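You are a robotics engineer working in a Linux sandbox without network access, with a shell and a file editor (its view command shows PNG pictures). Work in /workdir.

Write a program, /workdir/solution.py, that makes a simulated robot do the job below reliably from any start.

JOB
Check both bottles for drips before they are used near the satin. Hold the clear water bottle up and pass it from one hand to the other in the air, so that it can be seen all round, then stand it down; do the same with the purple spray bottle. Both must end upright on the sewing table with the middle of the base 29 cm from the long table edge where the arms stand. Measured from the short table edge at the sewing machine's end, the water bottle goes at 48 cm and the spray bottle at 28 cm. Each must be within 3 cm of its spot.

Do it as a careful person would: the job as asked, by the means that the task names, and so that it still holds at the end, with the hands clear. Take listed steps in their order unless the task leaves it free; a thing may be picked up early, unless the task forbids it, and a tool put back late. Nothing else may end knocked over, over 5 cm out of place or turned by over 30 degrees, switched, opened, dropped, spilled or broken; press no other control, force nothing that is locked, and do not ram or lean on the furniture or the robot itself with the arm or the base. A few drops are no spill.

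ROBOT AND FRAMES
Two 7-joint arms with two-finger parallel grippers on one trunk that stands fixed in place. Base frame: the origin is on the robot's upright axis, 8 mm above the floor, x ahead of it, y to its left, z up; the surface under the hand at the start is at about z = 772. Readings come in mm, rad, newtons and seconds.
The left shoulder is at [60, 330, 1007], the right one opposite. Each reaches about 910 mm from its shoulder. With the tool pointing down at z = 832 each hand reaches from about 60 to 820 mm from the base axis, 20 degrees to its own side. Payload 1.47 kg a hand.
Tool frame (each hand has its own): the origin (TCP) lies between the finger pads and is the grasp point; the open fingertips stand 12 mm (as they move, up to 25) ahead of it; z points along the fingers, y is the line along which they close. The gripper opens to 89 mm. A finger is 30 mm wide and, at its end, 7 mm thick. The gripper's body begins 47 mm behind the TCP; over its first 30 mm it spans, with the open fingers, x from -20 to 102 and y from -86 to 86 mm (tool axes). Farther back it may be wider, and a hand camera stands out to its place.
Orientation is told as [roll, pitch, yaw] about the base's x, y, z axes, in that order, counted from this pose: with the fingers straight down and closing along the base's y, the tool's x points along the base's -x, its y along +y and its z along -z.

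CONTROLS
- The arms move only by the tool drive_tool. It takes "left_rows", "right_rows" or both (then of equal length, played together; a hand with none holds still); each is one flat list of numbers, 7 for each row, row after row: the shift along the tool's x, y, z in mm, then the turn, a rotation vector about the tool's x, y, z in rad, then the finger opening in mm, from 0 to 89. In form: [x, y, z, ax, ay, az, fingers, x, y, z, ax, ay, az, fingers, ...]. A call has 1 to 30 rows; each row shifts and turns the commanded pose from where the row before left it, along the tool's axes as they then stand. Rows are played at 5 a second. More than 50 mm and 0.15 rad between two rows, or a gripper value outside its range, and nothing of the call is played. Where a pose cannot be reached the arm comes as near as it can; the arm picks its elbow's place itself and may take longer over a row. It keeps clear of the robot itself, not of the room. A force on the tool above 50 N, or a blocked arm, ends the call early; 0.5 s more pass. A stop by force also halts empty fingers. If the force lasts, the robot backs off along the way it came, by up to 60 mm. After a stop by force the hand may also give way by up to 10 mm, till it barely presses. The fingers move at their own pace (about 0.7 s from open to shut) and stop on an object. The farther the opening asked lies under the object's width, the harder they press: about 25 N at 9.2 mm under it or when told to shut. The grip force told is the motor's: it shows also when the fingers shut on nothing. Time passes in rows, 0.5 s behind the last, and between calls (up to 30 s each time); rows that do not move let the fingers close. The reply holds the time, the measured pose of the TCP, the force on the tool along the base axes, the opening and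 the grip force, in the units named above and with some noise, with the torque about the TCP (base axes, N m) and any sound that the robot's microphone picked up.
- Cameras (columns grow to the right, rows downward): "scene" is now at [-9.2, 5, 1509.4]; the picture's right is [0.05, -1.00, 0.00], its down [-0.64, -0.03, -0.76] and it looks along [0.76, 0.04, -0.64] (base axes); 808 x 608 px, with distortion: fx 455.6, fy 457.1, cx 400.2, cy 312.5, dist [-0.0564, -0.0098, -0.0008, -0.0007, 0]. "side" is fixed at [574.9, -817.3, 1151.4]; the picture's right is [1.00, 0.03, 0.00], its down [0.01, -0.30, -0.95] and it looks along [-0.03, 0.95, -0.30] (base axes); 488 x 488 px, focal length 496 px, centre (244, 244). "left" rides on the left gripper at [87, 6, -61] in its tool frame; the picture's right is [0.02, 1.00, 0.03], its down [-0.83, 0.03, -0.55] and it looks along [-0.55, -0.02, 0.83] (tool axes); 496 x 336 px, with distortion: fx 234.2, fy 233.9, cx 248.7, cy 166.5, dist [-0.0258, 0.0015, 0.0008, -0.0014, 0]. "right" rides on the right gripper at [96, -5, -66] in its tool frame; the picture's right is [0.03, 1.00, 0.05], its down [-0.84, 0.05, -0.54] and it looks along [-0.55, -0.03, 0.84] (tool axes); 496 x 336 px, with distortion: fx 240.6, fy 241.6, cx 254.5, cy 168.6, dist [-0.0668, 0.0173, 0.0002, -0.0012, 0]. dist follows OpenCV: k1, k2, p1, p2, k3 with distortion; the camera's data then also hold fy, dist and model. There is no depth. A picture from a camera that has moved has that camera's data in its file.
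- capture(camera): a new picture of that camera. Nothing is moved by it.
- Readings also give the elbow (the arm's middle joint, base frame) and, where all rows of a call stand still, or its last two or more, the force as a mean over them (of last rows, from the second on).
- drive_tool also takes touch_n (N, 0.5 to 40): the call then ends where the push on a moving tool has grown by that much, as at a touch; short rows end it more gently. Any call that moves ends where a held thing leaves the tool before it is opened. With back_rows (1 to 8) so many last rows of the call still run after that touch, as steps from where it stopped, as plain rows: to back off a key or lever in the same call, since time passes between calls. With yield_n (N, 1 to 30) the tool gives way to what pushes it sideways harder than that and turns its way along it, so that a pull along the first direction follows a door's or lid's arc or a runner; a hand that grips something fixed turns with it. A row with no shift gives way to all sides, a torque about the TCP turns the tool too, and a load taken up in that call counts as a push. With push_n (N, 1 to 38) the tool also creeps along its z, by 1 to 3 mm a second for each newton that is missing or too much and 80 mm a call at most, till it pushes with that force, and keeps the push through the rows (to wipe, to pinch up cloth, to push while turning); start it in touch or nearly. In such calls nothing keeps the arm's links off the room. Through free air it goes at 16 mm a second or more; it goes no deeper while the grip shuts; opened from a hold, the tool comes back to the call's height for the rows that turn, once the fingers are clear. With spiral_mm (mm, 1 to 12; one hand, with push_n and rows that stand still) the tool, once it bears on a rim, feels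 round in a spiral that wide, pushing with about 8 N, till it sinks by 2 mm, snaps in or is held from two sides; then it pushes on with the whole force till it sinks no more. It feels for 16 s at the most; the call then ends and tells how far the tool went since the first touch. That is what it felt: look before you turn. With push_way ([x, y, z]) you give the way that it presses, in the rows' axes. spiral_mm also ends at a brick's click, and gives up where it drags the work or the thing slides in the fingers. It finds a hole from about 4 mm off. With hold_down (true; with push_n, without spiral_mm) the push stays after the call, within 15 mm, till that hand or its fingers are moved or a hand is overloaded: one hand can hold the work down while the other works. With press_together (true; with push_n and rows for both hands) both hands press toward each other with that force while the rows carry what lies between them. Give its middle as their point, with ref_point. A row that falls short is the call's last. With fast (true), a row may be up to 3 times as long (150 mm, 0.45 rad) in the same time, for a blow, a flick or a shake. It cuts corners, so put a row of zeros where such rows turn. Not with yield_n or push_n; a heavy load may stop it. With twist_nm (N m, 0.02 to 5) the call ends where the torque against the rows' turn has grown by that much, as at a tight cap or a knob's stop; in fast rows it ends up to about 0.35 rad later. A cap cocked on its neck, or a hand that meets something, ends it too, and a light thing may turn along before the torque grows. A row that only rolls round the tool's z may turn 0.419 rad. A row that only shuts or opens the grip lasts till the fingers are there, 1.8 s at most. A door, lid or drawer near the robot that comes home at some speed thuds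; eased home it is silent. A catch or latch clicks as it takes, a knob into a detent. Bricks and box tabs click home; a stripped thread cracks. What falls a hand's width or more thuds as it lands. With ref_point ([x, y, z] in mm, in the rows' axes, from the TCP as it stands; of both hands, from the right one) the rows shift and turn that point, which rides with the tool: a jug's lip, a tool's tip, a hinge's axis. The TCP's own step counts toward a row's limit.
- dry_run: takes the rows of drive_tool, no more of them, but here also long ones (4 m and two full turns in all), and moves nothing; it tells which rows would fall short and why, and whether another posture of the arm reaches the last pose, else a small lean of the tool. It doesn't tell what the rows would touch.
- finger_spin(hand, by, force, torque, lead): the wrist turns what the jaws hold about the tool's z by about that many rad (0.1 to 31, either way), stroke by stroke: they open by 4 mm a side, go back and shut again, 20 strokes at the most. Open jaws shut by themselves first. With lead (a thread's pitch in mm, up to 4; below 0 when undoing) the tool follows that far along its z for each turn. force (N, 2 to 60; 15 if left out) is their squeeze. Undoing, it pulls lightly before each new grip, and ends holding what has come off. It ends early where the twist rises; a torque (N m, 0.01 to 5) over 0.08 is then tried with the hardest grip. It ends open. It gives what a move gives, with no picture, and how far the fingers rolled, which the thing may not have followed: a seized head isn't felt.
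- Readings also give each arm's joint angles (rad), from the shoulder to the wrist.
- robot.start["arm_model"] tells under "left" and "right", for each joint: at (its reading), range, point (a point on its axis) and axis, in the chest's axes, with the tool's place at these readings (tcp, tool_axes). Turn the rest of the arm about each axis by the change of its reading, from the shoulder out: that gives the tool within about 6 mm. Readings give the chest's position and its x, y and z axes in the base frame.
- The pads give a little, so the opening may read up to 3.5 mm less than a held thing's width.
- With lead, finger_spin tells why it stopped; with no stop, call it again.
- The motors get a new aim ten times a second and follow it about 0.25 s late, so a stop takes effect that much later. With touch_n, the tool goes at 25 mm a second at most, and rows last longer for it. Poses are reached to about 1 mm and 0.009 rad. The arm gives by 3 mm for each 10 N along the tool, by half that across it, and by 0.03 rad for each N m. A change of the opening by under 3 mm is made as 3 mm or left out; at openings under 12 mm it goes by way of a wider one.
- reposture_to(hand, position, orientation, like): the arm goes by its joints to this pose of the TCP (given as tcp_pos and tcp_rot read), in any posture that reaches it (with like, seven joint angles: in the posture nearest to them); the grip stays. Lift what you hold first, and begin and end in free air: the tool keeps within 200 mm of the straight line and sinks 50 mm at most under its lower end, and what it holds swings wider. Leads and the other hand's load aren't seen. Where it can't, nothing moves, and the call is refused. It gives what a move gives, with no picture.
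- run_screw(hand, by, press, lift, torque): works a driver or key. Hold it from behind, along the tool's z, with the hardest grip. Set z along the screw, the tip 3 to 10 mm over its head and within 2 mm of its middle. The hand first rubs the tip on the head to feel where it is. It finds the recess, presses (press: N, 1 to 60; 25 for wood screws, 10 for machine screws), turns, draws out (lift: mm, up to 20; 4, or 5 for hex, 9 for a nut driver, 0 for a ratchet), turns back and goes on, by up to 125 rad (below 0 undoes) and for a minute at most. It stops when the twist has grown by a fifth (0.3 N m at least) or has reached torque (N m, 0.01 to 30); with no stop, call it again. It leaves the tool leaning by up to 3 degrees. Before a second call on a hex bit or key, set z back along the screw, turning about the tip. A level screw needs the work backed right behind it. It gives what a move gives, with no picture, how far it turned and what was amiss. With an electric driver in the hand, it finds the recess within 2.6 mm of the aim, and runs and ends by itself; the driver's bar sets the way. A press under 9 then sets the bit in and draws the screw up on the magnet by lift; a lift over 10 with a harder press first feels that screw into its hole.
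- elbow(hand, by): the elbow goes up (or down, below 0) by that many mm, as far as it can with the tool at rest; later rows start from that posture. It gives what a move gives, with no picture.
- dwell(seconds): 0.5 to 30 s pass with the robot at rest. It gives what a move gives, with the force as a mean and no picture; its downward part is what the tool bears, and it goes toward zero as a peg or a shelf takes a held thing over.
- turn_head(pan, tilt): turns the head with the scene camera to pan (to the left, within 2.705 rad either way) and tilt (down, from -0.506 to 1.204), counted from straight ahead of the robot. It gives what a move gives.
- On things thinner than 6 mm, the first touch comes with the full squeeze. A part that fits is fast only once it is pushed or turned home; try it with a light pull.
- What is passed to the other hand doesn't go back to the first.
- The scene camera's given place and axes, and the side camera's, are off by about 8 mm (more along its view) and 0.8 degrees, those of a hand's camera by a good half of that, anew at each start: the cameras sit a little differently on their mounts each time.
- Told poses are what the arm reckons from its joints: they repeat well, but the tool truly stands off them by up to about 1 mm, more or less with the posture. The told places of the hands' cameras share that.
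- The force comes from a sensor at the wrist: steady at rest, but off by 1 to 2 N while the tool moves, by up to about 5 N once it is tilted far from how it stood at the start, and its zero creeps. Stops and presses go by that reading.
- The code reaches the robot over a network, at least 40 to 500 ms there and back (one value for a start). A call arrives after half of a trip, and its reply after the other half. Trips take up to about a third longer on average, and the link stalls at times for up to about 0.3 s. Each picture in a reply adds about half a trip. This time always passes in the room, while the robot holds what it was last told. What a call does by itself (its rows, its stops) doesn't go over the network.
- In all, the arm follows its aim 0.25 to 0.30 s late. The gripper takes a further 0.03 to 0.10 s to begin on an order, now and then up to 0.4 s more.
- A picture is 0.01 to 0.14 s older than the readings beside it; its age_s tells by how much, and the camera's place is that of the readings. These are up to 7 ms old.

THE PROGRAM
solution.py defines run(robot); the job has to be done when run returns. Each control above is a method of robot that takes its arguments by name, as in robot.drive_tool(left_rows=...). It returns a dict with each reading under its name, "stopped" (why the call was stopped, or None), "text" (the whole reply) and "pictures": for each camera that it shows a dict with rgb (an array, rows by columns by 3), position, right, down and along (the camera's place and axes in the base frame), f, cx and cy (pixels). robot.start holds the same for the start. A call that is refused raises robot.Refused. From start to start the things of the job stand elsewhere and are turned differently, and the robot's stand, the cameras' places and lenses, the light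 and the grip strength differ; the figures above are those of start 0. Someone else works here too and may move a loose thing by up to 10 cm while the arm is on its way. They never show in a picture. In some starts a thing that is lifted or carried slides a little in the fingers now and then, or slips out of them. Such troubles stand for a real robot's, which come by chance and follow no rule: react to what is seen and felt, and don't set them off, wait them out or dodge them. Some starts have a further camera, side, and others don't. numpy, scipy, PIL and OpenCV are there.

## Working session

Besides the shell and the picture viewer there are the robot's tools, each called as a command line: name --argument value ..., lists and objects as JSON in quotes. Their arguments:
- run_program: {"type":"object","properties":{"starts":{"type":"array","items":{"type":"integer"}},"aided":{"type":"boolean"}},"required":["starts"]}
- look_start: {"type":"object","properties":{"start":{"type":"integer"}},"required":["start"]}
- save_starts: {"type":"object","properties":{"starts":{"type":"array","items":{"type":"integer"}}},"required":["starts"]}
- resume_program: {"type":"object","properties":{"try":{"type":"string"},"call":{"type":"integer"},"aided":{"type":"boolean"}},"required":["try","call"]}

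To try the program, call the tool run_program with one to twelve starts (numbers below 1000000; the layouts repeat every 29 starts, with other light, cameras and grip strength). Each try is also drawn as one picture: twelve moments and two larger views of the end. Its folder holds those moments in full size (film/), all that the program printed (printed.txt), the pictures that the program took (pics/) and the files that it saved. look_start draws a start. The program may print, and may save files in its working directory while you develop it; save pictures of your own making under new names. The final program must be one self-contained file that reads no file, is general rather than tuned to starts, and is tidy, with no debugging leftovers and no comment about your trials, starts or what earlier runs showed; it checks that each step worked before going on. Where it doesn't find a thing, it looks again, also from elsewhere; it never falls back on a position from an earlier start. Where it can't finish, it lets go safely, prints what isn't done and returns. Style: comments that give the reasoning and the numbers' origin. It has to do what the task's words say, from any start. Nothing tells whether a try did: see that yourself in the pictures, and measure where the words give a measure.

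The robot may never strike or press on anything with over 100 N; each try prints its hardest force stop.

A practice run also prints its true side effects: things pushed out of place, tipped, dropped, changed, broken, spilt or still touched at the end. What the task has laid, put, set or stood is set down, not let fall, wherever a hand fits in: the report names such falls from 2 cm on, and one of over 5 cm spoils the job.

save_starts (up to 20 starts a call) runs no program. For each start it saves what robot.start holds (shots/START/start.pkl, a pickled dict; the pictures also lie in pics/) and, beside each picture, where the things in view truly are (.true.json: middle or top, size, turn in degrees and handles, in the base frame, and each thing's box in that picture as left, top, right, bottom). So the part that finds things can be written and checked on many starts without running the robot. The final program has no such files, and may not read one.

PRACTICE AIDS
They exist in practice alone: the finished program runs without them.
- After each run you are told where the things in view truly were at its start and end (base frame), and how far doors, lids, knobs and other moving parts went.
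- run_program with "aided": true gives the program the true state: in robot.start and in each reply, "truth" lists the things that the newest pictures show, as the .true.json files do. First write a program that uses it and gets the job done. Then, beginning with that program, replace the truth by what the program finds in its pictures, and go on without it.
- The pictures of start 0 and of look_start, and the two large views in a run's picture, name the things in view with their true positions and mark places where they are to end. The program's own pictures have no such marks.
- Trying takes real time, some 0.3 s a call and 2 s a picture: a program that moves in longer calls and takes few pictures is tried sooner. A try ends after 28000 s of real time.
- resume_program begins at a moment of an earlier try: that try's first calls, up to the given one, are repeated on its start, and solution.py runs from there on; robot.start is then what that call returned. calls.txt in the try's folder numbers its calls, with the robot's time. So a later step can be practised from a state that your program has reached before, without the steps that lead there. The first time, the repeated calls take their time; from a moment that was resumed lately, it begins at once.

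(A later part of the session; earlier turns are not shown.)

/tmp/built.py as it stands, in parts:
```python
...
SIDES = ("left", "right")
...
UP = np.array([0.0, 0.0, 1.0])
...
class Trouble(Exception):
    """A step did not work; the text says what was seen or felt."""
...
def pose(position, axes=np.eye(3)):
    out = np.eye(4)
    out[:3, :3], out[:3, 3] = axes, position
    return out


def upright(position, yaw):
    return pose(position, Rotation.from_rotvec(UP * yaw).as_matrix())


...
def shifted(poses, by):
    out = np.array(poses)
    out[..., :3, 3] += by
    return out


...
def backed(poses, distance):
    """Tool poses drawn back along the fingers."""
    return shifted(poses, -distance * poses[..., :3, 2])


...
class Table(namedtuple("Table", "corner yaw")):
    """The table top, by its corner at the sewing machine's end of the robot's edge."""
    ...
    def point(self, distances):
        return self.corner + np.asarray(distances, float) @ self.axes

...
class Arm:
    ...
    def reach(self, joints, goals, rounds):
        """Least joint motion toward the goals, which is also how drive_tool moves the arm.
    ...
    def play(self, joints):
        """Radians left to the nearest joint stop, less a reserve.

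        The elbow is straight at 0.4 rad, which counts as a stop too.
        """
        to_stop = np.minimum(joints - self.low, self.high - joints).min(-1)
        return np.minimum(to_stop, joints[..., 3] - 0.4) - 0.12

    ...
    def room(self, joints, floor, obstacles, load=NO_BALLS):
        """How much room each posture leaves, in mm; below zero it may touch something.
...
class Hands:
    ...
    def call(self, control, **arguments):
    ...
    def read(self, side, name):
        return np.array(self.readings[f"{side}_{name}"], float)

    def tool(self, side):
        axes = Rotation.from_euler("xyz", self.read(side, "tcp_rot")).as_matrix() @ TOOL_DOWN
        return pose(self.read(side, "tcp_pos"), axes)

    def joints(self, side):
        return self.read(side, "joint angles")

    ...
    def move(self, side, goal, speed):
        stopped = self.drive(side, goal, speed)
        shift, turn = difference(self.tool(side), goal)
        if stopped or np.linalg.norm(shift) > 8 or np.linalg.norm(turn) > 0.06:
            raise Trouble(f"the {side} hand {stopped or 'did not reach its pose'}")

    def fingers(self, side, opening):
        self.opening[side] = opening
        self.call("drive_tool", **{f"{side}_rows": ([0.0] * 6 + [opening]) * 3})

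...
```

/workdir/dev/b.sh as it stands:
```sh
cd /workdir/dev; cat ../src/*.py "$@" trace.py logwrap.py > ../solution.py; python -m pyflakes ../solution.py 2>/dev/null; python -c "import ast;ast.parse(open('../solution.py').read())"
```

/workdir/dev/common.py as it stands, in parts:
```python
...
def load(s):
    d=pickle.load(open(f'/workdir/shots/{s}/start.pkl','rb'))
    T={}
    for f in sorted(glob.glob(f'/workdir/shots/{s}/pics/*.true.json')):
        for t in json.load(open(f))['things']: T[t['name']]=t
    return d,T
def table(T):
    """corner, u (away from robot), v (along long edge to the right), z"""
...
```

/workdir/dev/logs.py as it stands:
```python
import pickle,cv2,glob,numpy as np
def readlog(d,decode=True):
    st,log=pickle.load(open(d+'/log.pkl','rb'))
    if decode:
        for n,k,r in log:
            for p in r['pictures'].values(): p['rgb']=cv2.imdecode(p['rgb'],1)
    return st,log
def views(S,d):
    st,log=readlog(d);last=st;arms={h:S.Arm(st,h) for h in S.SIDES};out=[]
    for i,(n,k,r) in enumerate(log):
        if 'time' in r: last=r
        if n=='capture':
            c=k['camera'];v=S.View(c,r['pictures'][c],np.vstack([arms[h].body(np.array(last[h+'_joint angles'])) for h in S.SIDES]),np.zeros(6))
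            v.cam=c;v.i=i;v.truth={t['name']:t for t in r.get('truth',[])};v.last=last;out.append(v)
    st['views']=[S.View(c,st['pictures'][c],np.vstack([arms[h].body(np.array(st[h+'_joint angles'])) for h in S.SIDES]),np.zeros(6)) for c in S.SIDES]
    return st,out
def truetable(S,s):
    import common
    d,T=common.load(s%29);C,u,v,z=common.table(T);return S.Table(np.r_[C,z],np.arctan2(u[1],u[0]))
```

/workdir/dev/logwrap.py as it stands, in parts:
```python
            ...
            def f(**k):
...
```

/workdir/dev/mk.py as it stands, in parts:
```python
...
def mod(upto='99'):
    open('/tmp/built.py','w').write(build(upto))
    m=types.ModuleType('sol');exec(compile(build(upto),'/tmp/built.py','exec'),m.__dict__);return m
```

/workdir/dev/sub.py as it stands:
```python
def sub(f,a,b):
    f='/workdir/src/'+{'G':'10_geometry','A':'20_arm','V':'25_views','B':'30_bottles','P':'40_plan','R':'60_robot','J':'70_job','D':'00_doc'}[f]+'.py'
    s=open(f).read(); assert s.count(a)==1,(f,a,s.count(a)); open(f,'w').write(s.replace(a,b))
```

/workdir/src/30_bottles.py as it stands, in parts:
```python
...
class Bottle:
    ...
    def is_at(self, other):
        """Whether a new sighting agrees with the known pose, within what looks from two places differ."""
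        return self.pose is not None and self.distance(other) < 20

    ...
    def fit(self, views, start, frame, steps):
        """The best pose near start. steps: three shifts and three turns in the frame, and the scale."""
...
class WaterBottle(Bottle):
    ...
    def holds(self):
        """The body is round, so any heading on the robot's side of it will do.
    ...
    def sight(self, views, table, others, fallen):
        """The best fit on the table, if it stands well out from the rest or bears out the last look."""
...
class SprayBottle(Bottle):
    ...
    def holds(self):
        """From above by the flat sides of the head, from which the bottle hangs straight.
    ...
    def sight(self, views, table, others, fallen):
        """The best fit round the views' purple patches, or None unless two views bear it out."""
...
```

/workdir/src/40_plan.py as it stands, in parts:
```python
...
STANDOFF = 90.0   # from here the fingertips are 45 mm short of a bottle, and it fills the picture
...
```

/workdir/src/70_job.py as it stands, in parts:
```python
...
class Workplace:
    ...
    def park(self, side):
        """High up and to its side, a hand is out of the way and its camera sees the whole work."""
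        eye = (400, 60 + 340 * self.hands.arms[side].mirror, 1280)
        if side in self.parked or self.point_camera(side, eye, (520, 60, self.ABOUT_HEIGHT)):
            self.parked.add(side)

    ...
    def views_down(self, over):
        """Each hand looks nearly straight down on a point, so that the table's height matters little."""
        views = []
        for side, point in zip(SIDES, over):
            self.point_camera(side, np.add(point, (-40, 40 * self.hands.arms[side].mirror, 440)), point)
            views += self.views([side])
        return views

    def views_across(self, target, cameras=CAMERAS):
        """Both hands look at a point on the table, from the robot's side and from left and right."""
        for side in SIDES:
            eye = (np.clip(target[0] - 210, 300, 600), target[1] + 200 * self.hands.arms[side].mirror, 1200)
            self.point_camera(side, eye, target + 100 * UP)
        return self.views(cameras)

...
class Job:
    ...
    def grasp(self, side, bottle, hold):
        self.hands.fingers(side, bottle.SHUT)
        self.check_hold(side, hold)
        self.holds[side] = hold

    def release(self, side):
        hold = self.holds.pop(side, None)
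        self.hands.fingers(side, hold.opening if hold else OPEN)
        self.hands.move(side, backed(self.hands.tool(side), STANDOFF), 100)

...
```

```bash
cd /workdir; cut -c1-170 runs/013_start736/out.txt
```

```text
   posture off 3.13
TABLE 249.9 356.4 777.7 -0.07981897209743988
  search spray bottle 3 1.12/0.00 [560.9  70.  777.7] [-4.1  0. ] 1.064 1.6s
  search spray bottle 3 2.27/0.00 [521.8  53.4 807. ] [-72.9  92.6] 0.970 1.1s
  search water bottle 3 1.06/0.31 [ 501.1 -142.5  777.7] [0. 0.] 1.000 1.7s
PLAN t=173.5 plan_stand spray bottle [('left', 35), 100.0] (array([290., 280.]), 0) 3.0s
  search spray bottle 3 1.25/0.00 [616.6  84.9 777.7] [-63.4   0. ] 0.685 2.4s
  search spray bottle 3 2.25/0.00 [523.   52.3 807.4] [-72.9  92.9] 0.970 1.1s
  search spray bottle 3 1.25/0.00 [561.7  66.5 777.7] [-6.2  0. ] 1.113 2.3s
  search spray bottle 3 2.26/0.00 [523.9  51.2 807.9] [-72.1  93.1] 0.970 1.3s
  grasp left spray bottle 32.9 33 27.7 [1.9 1.5 0.5]
  regard left spray bottle [ 0.  -0.5 -1.8] [-4.1  0.   0. ]
   [51 drive_tool t=224.8] stopped in row 9 (left hand): the force on the tool changed by as much as was asked; the commanded pose now lies on the row's line, as far alon
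  lower off 4.0
  search spray bottle 3 2.49/0.00 [516.5  53.2 777.7] [153.2   0. ] 0.977 1.0s
  search spray bottle 3 1.57/0.00 [517.8  98.5 804.3] [-167.9   90.9] 0.970 1.3s
  search water bottle 3 0.93/0.32 [ 500.8 -142.5  777.7] [0. 0.] 1.000 1.5s
PLAN t=234.7 plan_pass spray bottle [('left', 36), ('right', 27)] (array([250., 180.]), 160) 1.4s
  search spray bottle 3 2.31/0.00 [515.9  51.6 777.7] [154.3   0. ] 0.996 0.9s
  search spray bottle 3 2.41/0.00 [516.5  51.2 777.7] [153.2   0. ] 0.996 0.9s
  grasp left spray bottle 24.7 24 27.7 [ 0.3  0.6 -0.2]
  grasp right spray bottle 51.6 52 27.6 [ 0.2 -0.4  0.1]
   [93 drive_tool t=298.6] stopped in row 12 (right hand): the force on the tool changed by as much as was asked; the commanded pose now lies on the row's line, as far al
  lower off -0.4
  search spray bottle 3 2.35/0.00 [518.8  53.8 777.7] [-13.9   0. ] 0.981 1.0s
  search spray bottle 3 1.46/0.00 [509.4  24.2 817.5] [-20.7  99.2] 0.977 1.2s
  search water bottle 3 1.01/0.34 [ 500.4 -142.5  777.7] [0. 0.] 1.000 1.4s
The water bottle was passed and is on its spot.
The spray bottle was passed and is on its spot.
```

```bash
cd /workdir/dev; python - <<'E'
from logs import *;import glob,numpy as np,os
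np.set_printoptions(precision=2,suppress=True,linewidth=150)
for d in sorted(glob.glob('../runs/0[01][0-9]_*')):
    if not os.path.exists(d+'/log.pkl') or not os.path.exists(d+'/out.txt'): continue
    if d<'../runs/006' or 'posture off' not in open(d+'/out.txt').read(): continue
    st,log=readlog(d,False); prev=st
    for i,(n,k,r) in enumerate(log):
        if n=='reposture_to' and 'time' in r:
            h=k['hand'];q=np.array(r[h+'_joint angles'])
            if np.abs(q-k['like']).max()>0.55:
                print(d[8:],i+1,h,'\n from',np.array(prev[h+'_joint angles']),np.array(prev[h+'_tcp_pos']),'\n like',np.array(k['like']),'\n got ',q,np.array(r[h+'_tcp_pos']),'dt %.1f'%(r['time']-prev['time']))
        if 'time' in r: prev=r
E
```

```text
007_start15 17 right 
 from [ 0.59 -0.89 -0.69  2.45  0.69  1.06 -1.49] [ 409.2 -255.7 1170.7] 
 like [-0.03 -1.63 -0.04  2.75  0.46  1.51 -0.73] 
 got  [-0.48 -0.99  0.    2.5  -2.47 -1.42  1.85] [ 217.1 -230.9 1109.8] dt 4.7
007_start21 14 right 
 from [ 0.74 -1.   -0.76  2.47  0.53  0.97 -1.36] [ 408.9 -255.2 1171.1] 
 like [ 0.45 -1.32 -0.32  2.61  0.51  1.19 -0.94] 
 got  [-0.12 -1.18 -0.14  2.57  0.88  1.52 -1.28] [ 273.1 -200.4 1192.2] dt 2.1
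008_start12 131 right 
 from [ 0.46 -0.6  -0.12  2.37  1.71  0.41 -2.14] [ 507.1 -147.6 1236.7] 
 like [ 0.45 -0.99 -0.13  2.46  1.29  0.37 -2.  ] 
 got  [-0.19 -0.55 -0.16  2.22 -1.55 -1.05  0.81] [ 414.7 -210.5 1342.6] dt 4.7
008_start12 257 right 
 from [ 0.7  -0.21 -0.32  2.27  2.14  0.4  -2.34] [ 572.8  -97.4 1095.4] 
 like [ 0.77 -0.91 -0.19  2.24  1.81  0.28 -1.99] 
 got  [ 0.09 -0.51 -0.19  2.16 -1.22 -1.04  1.15] [ 395.4 -158.9 1435.1] dt 5.2
008_start9 228 right 
 from [ 0.93 -0.87 -0.57  2.1  -0.07  1.07 -0.39] [ 439.7 -253.5 1251.5] 
 like [ 1.07 -1.35 -0.89  2.49 -0.03  0.86 -0.92] 
 got  [ 0.69 -0.96 -0.74  2.46  0.58  1.   -1.4 ] [ 408.7 -255.2 1171.5] dt 2.3
011_start28 13 right 
 from [ 0.42 -0.79 -0.6   2.43  0.82  1.17 -1.58] [ 408.6 -255.2 1171. ] 
 like [ 0.21 -1.21 -0.19  2.59  0.75  1.31 -1.1 ] 
 got  [-0.38 -1.15 -0.    2.53  1.03  1.71 -1.36] [ 272.1 -179.  1192.9] dt 2.1
013_start736 15 right 
 from [-0.25 -1.12 -0.06  2.56  0.9   1.55 -1.34] [ 293.  -207.1 1172.8] 
 like [-0.4  -1.61  0.1   2.72  0.75  1.67 -0.95] 
 got  [-0.5  -1.    0.11  2.49 -2.38 -1.4   1.9 ] [ 228.  -202.2 1109.5] dt 6.1
```

```bash
cd /workdir/dev; cat tplan.py mk.py; cat logwrap.py | head -50; cat ev.py
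```

```text
from mk import *;from common import *;import time,sys,types
S=mod();np.set_printoptions(precision=0,suppress=True,linewidth=200)
mode=sys.argv[1];rng=np.random.default_rng(1)
for s in map(int,sys.argv[2:]):
    d,T=load(s);C,u,v,z=table(T);tb=S.Table(np.r_[C,z],np.arctan2(u[1],u[0]))
    d['left_joint angles']=[0.5,-0.75,-0.95,2.2,0.6,1.4,-1.6];d['right_joint angles']=[0.45,-0.8,-0.6,2.4,0.8,1.15,-1.55]
    J=S.Job(types.SimpleNamespace(start=d));W=J.place;W.table=tb;w,p=W.bottles
    w.pose=S.upright([*T['water bottle']['centre'][:2],z],0)
    t=T['small spray bottle'];p.scale=t['size'][2]/230;p.pose=S.upright([*t['centre'][:2],z],np.radians(t['yaw']+180))@S.pose([-8.5,0,0])
    hd=lambda T:int(np.degrees(np.arctan2(T[1,2]+T[1,0],T[0,2]+T[0,0])))
    o=[]
    for b in(w,p):
        t0=time.time()
        if mode=='moved':
            while 1:
                a=rng.uniform(0,6.28);P=S.shifted(b.pose,[100*np.cos(a),100*np.sin(a),0])@S.upright(0,rng.uniform(-3,3)*(b is p))
                if tb.distances(P[:3,3]).min()>30: break
            b.pose=P
        if mode=='lying':
            while 1:
                a=rng.uniform(0,6.28);uv=rng.uniform((40,40),(600 if b is w else 450,650));b.pose=S.pose(tb.point(uv)+28*S.UP,S.lying(a,rng.choice([-1,1])))@S.pose(-100*S.UP)
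                if S.gap_between(S.placed(b.pose,b.balls),W.obstacles(b))>0: break
            o.append(f'{b.name[:5]} {uv} {np.degrees(a):.0f}')
            for k in range(3):
                x=J.plan(S.plan_stand,b) or J.plan(S.plan_nearer,b)
                o.append(x and (x[0].side[0],round(x[0].room),x[1],'up' if x[2][2,2]>.9 else 'lie'))
                if not x or x[2][2,2]>.9: break
                b.pose=x[2];b.hand=x[0].side
            o.append(f'{time.time()-t0:.1f}s |');b.pose=S.upright(tb.point(b.spot),0);continue
        P=J.plan(S.plan_pass,b)
        if not P: o.append(f'NONE {tb.distances(b.pose[:3,3])} move {J.plan(S.plan_stand,b) is not None}|');b.pose=S.upright(tb.point(b.spot),0);continue
        g,t,air=P
        o.append(f'{g.side[0]} {g.room:.0f} {t.room:.0f} v{tb.distances(air[:3,3])[1]:.0f} h{air[2,3]-z:.0f} g {hd(g.hold.stand@g.hold.grip)} {hd(air@g.hold.grip)} t {hd(air@t.hold.grip)} {hd(t.hold.stand@t.hold.grip)} {time.time()-t0:.0f}s |')
        b.pose=t.hold.stand
    print(s,*o)
import glob,types
def build(upto='99'):
    return ''.join(open(f).read() for f in sorted(glob.glob('/workdir/src/*.py')) if f.split('/')[-1][:2]<=upto)
def mod(upto='99'):
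    open('/tmp/built.py','w').write(build(upto))
    m=types.ModuleType('sol');exec(compile(build(upto),'/tmp/built.py','exec'),m.__dict__);return m


_run = run
def run(robot):
    import pickle
    log = []
    class Spy:
        start = robot.start
        Refused = robot.Refused
        def __getattr__(self, name):
            def f(**k):
                try:
                    r = getattr(robot, name)(**k)
                except robot.Refused as e:
                    print('REFUSED', name, e); raise
                keep = dict(r)
                keep['pictures'] = {c: dict(p, rgb=cv2.imencode('.png', p['rgb'])[1]) for c, p in r['pictures'].items()}
                log.append((name, k, keep))
                odd = [l for l in r['text'].split('\n') if not l.startswith(('time', 'left_', 'right_', 'chest', 'head', 'taken', 'stops so far', 'left joints allow', 'right joints allow'))]
                if odd: print('   [%d %s t=%s]' % (len(log), name, r.get('time')), ' | '.join(odd)[:260])
                if name == 'reposture_to':
                    e = np.abs(np.array(r[k['hand'] + '_joint angles']) - k['like']).max()
                    if e > 0.15: print('   posture off', round(e, 2))
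                return r
            return f
    np.set_printoptions(precision=1, suppress=True, linewidth=200)
    import contextlib
    try:
        with open('out.txt', 'w') as out, contextlib.redirect_stdout(out):
            _run(Spy())
    finally:
        pickle.dump((robot.start, log), open('log.pkl', 'wb'))
"""lines: start wx wy sx sy syaw  (true end places from the report)"""
import sys,numpy as np,common
for l in sys.stdin:
    if not l.strip(): continue
    s,wx,wy,sx,sy,a=map(float,l.split());d,T=common.load(int(s)%29);C,u,v,z=common.table(T);a=np.radians(a)
    e=lambda p,g:np.linalg.norm(np.array([(p-C)@u,(p-C)@v])-g)
    print(int(s),'water %.0f spray base %.0f (box middle %.0f)'%(e(np.array([wx,wy]),(290,480)),e(np.array([sx+8.5*np.cos(a),sy+8.5*np.sin(a)]),(290,280)),e(np.array([sx,sy]),(290,280))))
```

```bash
cd /workdir/dev; python - <<'E'
from sub import sub
sub('A','''        The elbow is straight at 0.4 rad, which counts as a stop too.
        """
        to_stop = np.minimum(joints - self.low, self.high - joints).min(-1)
        return np.minimum(to_stop, joints[..., 3] - 0.4) - 0.12
''','''        Two more angles count as stops: at 0.4 rad the elbow is straight, and with the upper arm
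        leaning back past 1.15 rad the robot turns to a posture of its own choice.
        """
        to_stop = np.minimum(joints - self.low, self.high - joints).min(-1)
        return np.min([to_stop, joints[..., 3] - 0.4, joints[..., 1] + 1.15], 0) - 0.12
''')
sub('A','''        plain = (np.abs(joints[:, [0, 2]]).max(1) < 1.7) & (joints[:, 1] > -0.9)
        good = (miss < 1) & (self.play(joints) > 0) & plain
''','''        good = (miss < 1) & (self.play(joints) > 0) & (np.abs(joints[:, [0, 2]]).max(1) < 1.7)
''')
E
cat > tlook.py <<'E'
from mk import *;from common import *;import time,sys,types
S=mod();np.set_printoptions(precision=1,suppress=True,linewidth=200)
for s in map(int,sys.argv[1:]):
    d,T=load(s);C,u,v,z=table(T);tb=S.Table(np.r_[C,z],np.arctan2(u[1],u[0]))
    J=S.Job(types.SimpleNamespace(start=d));W=J.place;H=J.hands;n=[0];out=[]
    def rp(side,q): H.readings[side+'_joint angles']=q;n[0]+=1
    H.reposture=rp;W.views=lambda *a:[]
    sw=H.swing
    def swing(side,q,f,o):
        n[0]=0;sw(side,q,f,o);out.append('%s%d:%.0f(%.1f)'%(side[0],n[0],H.arms[side].room(q[None],f,o)[0],q[1]))
    H.swing=swing
    for side in S.SIDES:
        t=H.tool(side);rp(side,H.arms[side].reach(H.joints(side)[None],S.shifted(t,(W.floor+150-t[2,3])*S.UP)[None],8)[0][0])
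    for side in S.SIDES: W.park(side)
    W.views_down(tb.point([(80,90),(80,510)]));W.views_across(tb.point((540,300)))
    for side in S.SIDES: W.park(side)
    print(s,*out,H.joints('right'))
E
python tlook.py $(seq 0 28)
```

```text
0 l2:47(-0.6) r2:40(-0.6) l5:35(-0.6) r5:24(-0.8) l2:63(0.2) r2:63(0.2) l4:52(-0.5) r2:20(-0.3) [ 0.9 -0.3 -1.3  2.  -2.1 -1.3  1.3]
1 l2:40(-0.6) r2:40(-0.6) l2:-6(-1.1) r5:2(-0.9) l2:75(-0.1) r3:65(-0.3) l2:68(-0.3) r2:38(-0.6) [ 0.  -0.6 -0.4  2.4  1.   1.4 -1.7]
2 l2:40(-0.6) r2:40(-0.6) l6:19(-0.8) r6:17(-0.9) l2:59(0.1) r2:66(0.1) l4:41(-0.6) r2:42(-0.6) [ 1.2 -0.6 -1.3  2.  -2.5 -1.1  1.6]
3 l2:40(-0.6) r2:40(-0.6) l6:19(-0.8) r6:6(-1.0) l2:64(0.0) r2:59(0.1) l4:41(-0.6) r3:18(-0.2) [ 0.9 -0.2 -1.2  2.  -2.1 -1.4  1.2]
4 l2:40(-0.6) r2:40(-0.6) l2:25(-0.8) r3:36(-0.7) l2:73(-0.0) r2:53(0.1) l2:71(-0.3) r2:40(-0.6) [-0.  -0.6 -0.3  2.4  1.   1.4 -1.7]
5 l2:40(-0.6) r2:40(-0.6) l5:29(-0.7) r5:25(-0.8) l2:61(0.2) r2:58(0.2) l4:52(-0.5) r2:20(-0.3) [ 0.9 -0.3 -1.3  2.  -2.1 -1.3  1.3]
6 l2:44(-0.6) r2:40(-0.6) l5:22(-0.7) r5:6(-1.0) l2:45(0.3) r2:64(-0.1) l4:52(-0.5) r2:40(-0.6) [-0.1 -0.6 -0.3  2.4  1.   1.4 -1.7]
7 l2:47(-0.6) r3:40(-0.6) l5:27(-0.8) r6:20(-0.8) l2:68(0.2) r2:59(0.2) l4:52(-0.5) r2:42(-0.6) [ 1.2 -0.6 -1.3  2.  -2.5 -1.1  1.6]
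8 l2:40(-0.6) r2:40(-0.6) l2:-16(-1.2) r5:13(-0.9) l2:75(-0.2) r2:58(-0.1) l2:67(-0.4) r2:40(-0.6) [-0.1 -0.6 -0.3  2.4  1.   1.4 -1.7]
9 l2:47(-0.6) r2:40(-0.6) l2:-10(-1.1) r5:4(-1.0) l2:74(-0.1) r3:62(-0.2) l2:68(-0.3) r3:42(-0.6) [-0.2 -0.6 -0.2  2.4  1.1  1.5 -1.8]
10 l2:46(-0.6) r2:40(-0.6) l5:36(-0.7) r2:-17(-1.2) l2:40(0.2) r2:73(-0.1) l4:52(-0.5) r1:44(-0.6) [-0.3 -0.6 -0.1  2.4  1.1  1.6 -1.8]
11 l2:40(-0.6) r2:40(-0.6) l5:24(-0.7) r6:5(-1.0) l2:55(0.1) r2:65(0.1) l4:52(-0.5) r2:42(-0.6) [ 1.2 -0.6 -1.3  2.  -2.5 -1.1  1.6]
12 l2:40(-0.6) r2:40(-0.6) l5:24(-0.7) r5:27(-0.8) l2:49(0.2) r2:40(0.2) l4:52(-0.5) r4:40(-0.6) [-0.  -0.6 -0.3  2.4  1.   1.4 -1.7]
13 l2:40(-0.6) r2:40(-0.6) l6:16(-0.8) r4:2(-1.0) l2:42(0.2) r3:45(-0.2) l4:40(-0.6) r2:42(-0.6) [-0.2 -0.6 -0.2  2.4  1.1  1.5 -1.8]
14 l2:44(-0.6) r2:40(-0.6) l5:37(-0.7) r5:25(-0.8) l2:70(0.2) r2:54(0.3) l4:52(-0.5) r2:20(-0.3) [ 0.9 -0.3 -1.3  2.  -2.1 -1.3  1.3]
15 l2:40(-0.6) r3:40(-0.6) l6:10(-0.9) r6:8(-0.9) l3:49(0.1) r3:36(0.0) l4:40(-0.6) r4:42(-0.6) [-0.2 -0.6 -0.2  2.4  1.1  1.5 -1.8]
16 l2:40(-0.6) r2:40(-0.6) l5:34(-0.6) r5:34(-0.7) l2:57(0.2) r2:41(0.2) l4:52(-0.5) r4:40(-0.6) [-0.  -0.6 -0.3  2.4  1.   1.4 -1.7]
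17 l2:40(-0.6) r2:40(-0.6) l2:8(-1.0) r5:15(-0.9) l2:79(-0.1) r3:48(-0.3) l2:72(-0.3) r3:42(-0.6) [-0.2 -0.6 -0.2  2.4  1.1  1.5 -1.8]
18 l2:53(-0.5) r2:40(-0.6) l5:23(-0.8) r6:23(-0.8) l2:51(0.2) r2:61(0.1) l4:52(-0.5) r2:42(-0.6) [ 1.2 -0.6 -1.3  2.  -2.5 -1.1  1.6]
19 l2:40(-0.6) r2:40(-0.6) l5:39(-0.5) r5:33(-0.7) l2:49(0.3) r2:47(0.2) l4:52(-0.5) r2:20(-0.3) [ 0.9 -0.3 -1.3  2.  -2.2 -1.3  1.3]
20 l2:46(-0.6) r2:40(-0.6) l5:8(-0.9) r2:-13(-1.2) l2:68(-0.0) r2:75(-0.1) l2:45(-0.6) r1:43(-0.6) [-0.2 -0.6 -0.2  2.4  1.1  1.5 -1.8]
21 l2:40(-0.6) r3:40(-0.6) l6:12(-0.9) r7:3(-1.0) l4:42(0.1) r3:51(-0.0) l4:40(-0.6) r2:42(-0.6) [ 1.2 -0.6 -1.3  2.  -2.5 -1.1  1.6]
22 l2:40(-0.6) r2:40(-0.6) l5:26(-0.8) r5:29(-0.7) l2:58(0.2) r2:65(0.2) l4:52(-0.5) r2:20(-0.3) [ 0.9 -0.3 -1.3  2.  -2.2 -1.3  1.3]
23 l2:40(-0.6) r2:40(-0.6) l2:-15(-1.2) r5:10(-0.9) l2:78(-0.1) r3:73(-0.1) l2:68(-0.3) r2:42(-0.6) [-0.2 -0.6 -0.2  2.4  1.1  1.5 -1.8]
24 l2:40(-0.6) r2:40(-0.6) l5:18(-0.8) r5:2(-1.0) l2:45(0.2) r3:52(-0.2) l4:52(-0.5) r2:42(-0.6) [-0.2 -0.6 -0.2  2.4  1.1  1.5 -1.8]
25 l2:59(-0.4) r2:40(-0.6) l2:4(-1.0) r4:15(-0.9) l2:71(-0.1) r2:61(-0.0) l2:72(-0.3) r2:40(-0.6) [-0.1 -0.6 -0.3  2.4  1.   1.4 -1.7]
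26 l2:53(-0.5) r2:40(-0.6) l2:-22(-1.2) r5:10(-0.9) l2:75(-0.2) r2:55(-0.1) l2:68(-0.4) r2:40(-0.6) [-0.1 -0.6 -0.3  2.4  1.   1.4 -1.7]
27 l2:40(-0.6) r2:40(-0.6) l6:15(-0.9) r6:16(-0.8) l2:61(0.1) r2:59(0.1) l4:40(-0.6) r3:18(-0.2) [ 0.9 -0.2 -1.2  2.  -2.1 -1.4  1.2]
28 l2:40(-0.6) r2:40(-0.6) l2:-29(-1.3) r5:11(-0.9) l3:58(-0.3) r2:40(-0.2) l2:69(-0.3) r2:40(-0.6) [-0.1 -0.6 -0.3  2.4  1.   1.4 -1.7]
```

```bash
cd /workdir/dev; python - <<'E'
from sub import sub
sub('J','(-40, 40 * self.hands.arms[side].mirror, 440)','(-15, 55 * self.hands.arms[side].mirror, 440)')
E
python tlook.py $(seq 0 2 28) 1 9 23 & python tplan.py plain $(seq 0 9) > /tmp/a & python tplan.py plain $(seq 10 19) > /tmp/b & python tplan.py plain $(seq 20 28) > /tmp/c; wait; cat /tmp/a /tmp/b /tmp/c | grep -c NONE; cat /tmp/a /tmp/b /tmp/c | awk '{print $1,$2,$3,$4,$15,$16,$17}' | tr '\n' ';'
```

```text
0 l2:47(-0.6) r2:40(-0.6) l1:39(-0.6) r2:15(-0.9) l2:77(-0.1) r2:77(-0.1) l2:69(-0.3) r2:44(-0.6) [-0.3 -0.6 -0.1  2.4  1.1  1.6 -1.8]
2 l2:40(-0.6) r2:40(-0.6) l2:11(-0.9) r2:8(-1.0) l3:67(-0.3) r3:69(-0.3) l2:71(-0.3) r2:45(-0.6) [-0.5 -0.6 -0.   2.4  1.2  1.6 -1.8]
4 l2:40(-0.6) r2:40(-0.6) l1:42(-0.6) r1:27(-0.8) l2:73(-0.1) r3:42(0.1) l1:52(-0.5) r2:40(-0.6) [-0.  -0.6 -0.3  2.4  1.   1.4 -1.7]
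6 l2:44(-0.6) r2:40(-0.6) l2:34(-0.7) r2:13(-0.9) l2:77(-0.1) r2:69(-0.1) l2:70(-0.3) r2:43(-0.6) [-0.2 -0.6 -0.2  2.4  1.1  1.5 -1.8]
8 l2:40(-0.6) r2:40(-0.6) l2:40(-0.6) r2:4(-1.0) l2:75(-0.2) r2:65(-0.1) l2:69(-0.3) r2:44(-0.6) [-0.3 -0.6 -0.1  2.4  1.1  1.5 -1.8]
10 l2:46(-0.6) r2:40(-0.6) l1:24(-0.8) r1:35(-0.7) l2:66(-0.0) r2:73(-0.1) l2:69(-0.3) r1:44(-0.6) [-0.4 -0.6 -0.1  2.4  1.2  1.6 -1.8]
12 l2:40(-0.6) r2:40(-0.6) l2:28(-0.8) r2:15(-0.9) l2:74(-0.2) r2:72(-0.1) l2:70(-0.3) r2:44(-0.6) [-0.4 -0.6 -0.1  2.4  1.1  1.6 -1.8]
14 l2:44(-0.6) r2:40(-0.6) l1:27(-0.8) r2:19(-0.8) l2:76(-0.1) r2:77(-0.1) l2:69(-0.3) r1:44(-0.6) [-0.4 -0.6 -0.1  2.4  1.1  1.6 -1.8]
16 l2:40(-0.6) r2:40(-0.6) l1:40(-0.6) r1:24(-0.8) l2:72(-0.1) r2:72(-0.1) l2:69(-0.3) r2:44(-0.6) [-0.3 -0.6 -0.1  2.4  1.1  1.6 -1.8]
18 l2:53(-0.5) r2:40(-0.6) l1:23(-0.8) r2:12(-0.9) l2:74(-0.2) r2:77(-0.1) l2:70(-0.3) r2:44(-0.6) [-0.4 -0.6 -0.1  2.4  1.1  1.6 -1.8]
20 l2:46(-0.6) r2:40(-0.6) l2:15(-0.9) r1:40(-0.6) l2:71(-0.0) r2:75(-0.1) l2:68(-0.3) r1:45(-0.6) [-0.5 -0.6 -0.   2.4  1.2  1.6 -1.8]
22 l2:40(-0.6) r2:40(-0.6) l2:20(-0.8) r2:20(-0.8) l2:77(-0.2) r2:77(-0.1) l2:70(-0.3) r2:44(-0.6) [-0.4 -0.6 -0.1  2.4  1.1  1.6 -1.8]
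24 l2:40(-0.6) r2:40(-0.6) l2:30(-0.7) r2:4(-1.0) l2:71(-0.2) r2:73(-0.1) l2:71(-0.3) r2:44(-0.6) [-0.4 -0.6 -0.1  2.4  1.1  1.6 -1.8]
26 l2:53(-0.5) r2:40(-0.6) l2:35(-0.7) r2:8(-1.0) l2:74(-0.2) r2:62(-0.1) l2:71(-0.3) r2:43(-0.6) [-0.3 -0.6 -0.1  2.4  1.1  1.5 -1.8]
28 l2:40(-0.6) r2:40(-0.6) l2:34(-0.7) r5:32(-0.7) l2:58(-0.4) r3:30(-0.0) l2:72(-0.3) r4:40(-0.6) [-0.  -0.6 -0.3  2.4  1.   1.4 -1.7]
1 l2:40(-0.6) r2:40(-0.6) l1:40(-0.6) r2:7(-1.0) l2:75(-0.1) r2:75(-0.1) l2:64(-0.4) r2:44(-0.6) [-0.3 -0.6 -0.1  2.4  1.1  1.6 -1.8]
9 l2:47(-0.6) r2:40(-0.6) l1:40(-0.6) r2:11(-0.9) l2:74(-0.1) r2:74(-0.1) l2:65(-0.4) r2:44(-0.6) [-0.4 -0.6 -0.1  2.4  1.1  1.6 -1.8]
23 l2:40(-0.6) r2:40(-0.6) l1:40(-0.6) r2:11(-0.9) l2:78(-0.1) r2:78(-0.1) l2:69(-0.3) r2:44(-0.6) [-0.4 -0.6 -0.1  2.4  1.1  1.6 -1.8]
0
0 l 46 58 r 40 61;1 l 42 63 l 75 54;2 l 43 63 r 72 61;3 l 39 63 r 46 57;4 l 68 63 l 29 52;5 l 57 43 r 52 61;6 l 56 63 r 60 61;7 l 59 63 r 39 61;8 l 78 63 r 66 61;9 l 72 63 r 74 61;10 l 39 63 r 45 61;11 l 73 63 r 66 59;12 l 55 63 r 46 61;13 l 70 63 r 54 60;14 l 40 63 r 57 61;15 l 53 61 l 24 40;16 l 40 63 l 71 57;17 l 46 63 r 56 61;18 l 54 63 r 53 59;19 l 40 61 l 61 60;20 l 29 53 r 52 61;21 l 54 55 r 65 52;22 l 73 63 r 59 61;23 l 39 63 l 73 40;24 l 56 63 r 54 61;25 l 57 50 r 52 61;26 l 57 40 l 59 51;27 l 47 63 r 49 61;28 l 67 57 r 59 56;
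```

```bash
cd /workdir/dev; python tplan.py lying $(seq 0 28)
```

```text
0 water [572. 128.] 184 ('l', 15, 100.0, 'up') 0.9s | spray [214. 545.] 112 ('r', 2, 100.0, 'up') 5.3s |
1 water [348.  57.] 147 ('l', 9, 100.0, 'up') 2.6s | spray [226. 122.] 109 ('l', 45, 100.0, 'up') 3.0s |
2 water [187. 498.] 73 ('r', 44, 100.0, 'up') 4.4s | spray [239. 638.] 101 ('r', 23, 300.0, 'up') 4.5s |
3 water [343. 209.] 261 ('l', 45, 100.0, 'up') 2.4s | spray [438. 355.] 58 ('l', 39, 100.0, 'up') 3.7s |
4 water [475. 414.] 224 ('r', 41, 100.0, 'up') 2.1s | spray [ 56. 362.] 330 ('l', 49, 100.0, 'up') 2.5s |
5 water [399. 560.] 22 ('r', 45, 100.0, 'up') 1.0s | spray [147. 552.] 213 ('r', 24, 300.0, 'up') 4.5s |
6 water [462. 130.] 184 ('l', 30, 100.0, 'up') 1.1s | spray [118.  90.] 289 ('l', 44, 100.0, 'up') 2.6s |
7 water [ 44. 434.] 99 ('r', 28, 100.0, 'up') 2.1s | spray [383. 212.] 259 ('l', 56, 100.0, 'up') 2.3s |
8 water [491. 628.] 230 ('r', 23, 100.0, 'up') 1.2s | spray [ 50. 451.] 212 ('l', 60, 100.0, 'up') 2.6s |
9 water [470. 169.] 88 ('l', 19, 100.0, 'up') 2.0s | spray [ 66. 544.] 299 ('r', 26, 100.0, 'up') 3.5s |
10 water [217. 462.] 135 ('r', 45, 100.0, 'up') 3.7s | spray [202.  44.] 64 ('l', 58, 100.0, 'up') 3.5s |
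11 water [ 99. 426.] 152 ('r', 36, 100.0, 'up') 3.2s | spray [263. 160.] 123 ('l', 35, 100.0, 'up') 3.5s |
12 water [467. 466.] 93 ('l', 19, 100.0, 'up') 3.4s | spray [280. 552.] 164 None 1.5s |
13 water [291. 264.] 131 ('r', 43, 100.0, 'up') 3.2s | spray [123. 213.] 39 ('l', 48, 100.0, 'up') 2.6s |
14 water [363. 633.] 113 ('r', 45, 100.0, 'up') 1.8s | spray [323. 345.] 330 ('r', 29, 100.0, 'up') 3.0s |
15 water [314. 170.] 28 ('l', 45, 100.0, 'up') 2.5s | spray [362. 220.] 182 ('l', 55, 100.0, 'up') 2.3s |
16 water [334. 131.] 277 ('l', 45, 100.0, 'up') 2.8s | spray [161. 557.] 145 ('r', 36, 300.0, 'up') 4.9s |
17 water [451. 155.] 45 ('l', 4, 100.0, 'lie') ('r', 42, 100.0, 'up') 8.0s | spray [385. 278.] 83 ('l', 47, 100.0, 'up') 2.4s |
18 water [390. 463.] 351 ('r', 45, 100.0, 'up') 3.5s | spray [202. 614.] 111 ('r', 23, 300.0, 'up') 6.9s |
19 water [593. 503.] 72 None 0.8s | spray [196. 273.] 231 ('l', 69, 100.0, 'up') 2.9s |
20 water [ 49. 341.] 181 ('r', 32, 300.0, 'up') 4.7s | spray [347. 310.] 103 ('l', 34, 100.0, 'up') 2.1s |
21 water [547.  50.] 75 ('l', 25, 100.0, 'up') 1.4s | spray [147. 558.] 359 ('r', 28, 300.0, 'up') 4.8s |
22 water [491. 424.] 218 ('r', 23, 100.0, 'up') 0.9s | spray [ 51. 313.] 274 ('l', 61, 100.0, 'up') 3.4s |
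23 water [257. 523.] 202 ('r', 37, 100.0, 'up') 2.9s | spray [361. 193.] 103 ('l', 45, 100.0, 'up') 2.4s |
24 water [579. 369.] 27 ('r', 43, 100.0, 'lie') ('r', 45, 100.0, 'up') 7.6s | spray [291.  61.] 190 ('l', 52, 100.0, 'up') 3.0s |
25 water [418. 388.] 67 ('l', 19, 100.0, 'up') 4.1s | spray [103. 351.] 343 ('l', 49, 100.0, 'up') 2.9s |
26 water [442. 209.] 52 ('l', 41, 100.0, 'up') 2.5s | spray [112. 157.] 17 ('l', 50, 100.0, 'up') 2.4s |
27 water [293. 624.] 193 ('r', 20, 300.0, 'up') 3.6s | spray [ 49. 112.] 338 ('l', 44, 100.0, 'up') 2.2s |
28 water [376. 199.] 34 ('l', 44, 100.0, 'up') 3.1s | spray [158. 100.] 95 ('l', 18, 100.0, 'up') 3.5s |
```

```bash
cd /workdir/dev; python - <<'E'
from sub import sub
sub('R','''        self.opening[side] = opening
        self.call("drive_tool", **{f"{side}_rows": ([0.0] * 6 + [opening]) * 3})
''','''        if opening != self.opening[side]:
            self.opening[side] = opening
            self.call("drive_tool", **{f"{side}_rows": ([0.0] * 6 + [float(opening)]) * 3})
''')
sub('B','''        self.passed = False
''','''        self.passed = False
        self.set_down = True  # since it was last lifted
''')
sub('J','''        """See whether the bottle has slid along the pads or turned between them."""
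        tool = self.hands.tool(side)
        bottle.pose = tool @ np.linalg.inv(self.holds[side].grip)
        seen = bottle.fit(self.place.views(), bottle.pose, tool, (3, 0, 3, 0, 0.03, 0, 0)).pose
''','''        """See whether the bottle has slid down the pads or turned between them."""
        tool = self.hands.tool(side)
        bottle.pose = tool @ np.linalg.inv(self.holds[side].grip)
        pads = upright(tool[:3, 3], np.arctan2(-tool[0, 1], tool[1, 1]))
        seen = bottle.fit(self.place.views(), bottle.pose, pads, (0, 0, 3, 0, 0.03, 0, 0)).pose
''')
sub('J','''        self.hands.opening[part.side] = part.hold.opening
        for distance in (STANDOFF, 0):
            seen = self.place.sight(bottle, self.place.views(), fallen=not bottle.stands)
            if not seen or not bottle.is_at(seen.pose):
                raise Trouble("it is no longer seen where it was")
            stand = seen.pose @ turned
            self.hands.move(part.side, backed(stand @ part.hold.grip, distance), 100)
        self.grasp(part.side, bottle, part.hold)
        bottle.hand = part.side
''','''        self.hands.fingers(part.side, part.hold.opening)
        for distance in (STANDOFF, 0):
            self.place.look_again(bottle)
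            stand = bottle.pose @ turned
            self.hands.move(part.side, backed(stand @ part.hold.grip, distance), 100)
        self.grasp(part.side, bottle, part.hold)
        bottle.hand, bottle.set_down = part.side, False
''')
sub('J','''        bottle.pose = stand
        self.release(side)
''','''        bottle.pose, bottle.set_down = stand, True
        self.release(side)
''')
sub('J','''            return "has not been passed from hand to hand"
''','''            return "has not been passed from hand to hand"
        if not bottle.set_down:
            return "has not been stood down by hand"
''')
sub('J','''        for side in SIDES:
            self.park(side)


# ---''','''        for side in SIDES:
            self.park(side)

    def look_again(self, bottle):
        """Take a closer look at a bottle: someone may have moved it, or the other one into the way."""
        views = self.views()
        seen = self.sight(bottle, views, fallen=not bottle.stands)
        if not seen or not bottle.is_at(seen.pose):
            raise Trouble("it is no longer seen where it was")
        _, bottle.pose, bottle.scale = seen
        for other in self.bottles:
            if other is not bottle and other.stands:
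                seen = self.sight(other, views, fallen=False)  # the arm may well hide it now
                if seen and np.linalg.norm(seen.pose[:3, 3] - other.pose[:3, 3]) > AGREE:
                    raise Trouble(f"the {other.name} has been moved")


# ---''')
sub('B','''        return self.pose[2, 2] > 0.9
''','''        return self.pose is not None and self.pose[2, 2] > 0.9
''')
sub('B','''        """Whether a new sighting agrees with the known pose, within what looks from two places differ."""
        return self.pose is not None and self.distance(other) < 20
''','''        return self.pose is not None and self.distance(other) < AGREE
''')
sub('B','''MIDDLE = 90 * UP  # about that of either bottle, in its frame
''','''MIDDLE = 90 * UP  # about that of either bottle, in its frame
AGREE = 20.0      # two looks at a bottle that hasn't moved differ by well under this
''')
E
python - <<'E'
s=open('trace.py').read()
if '_DUMMY' not in s:
    pass
E
bash b.sh
```

```text
(no output)
```

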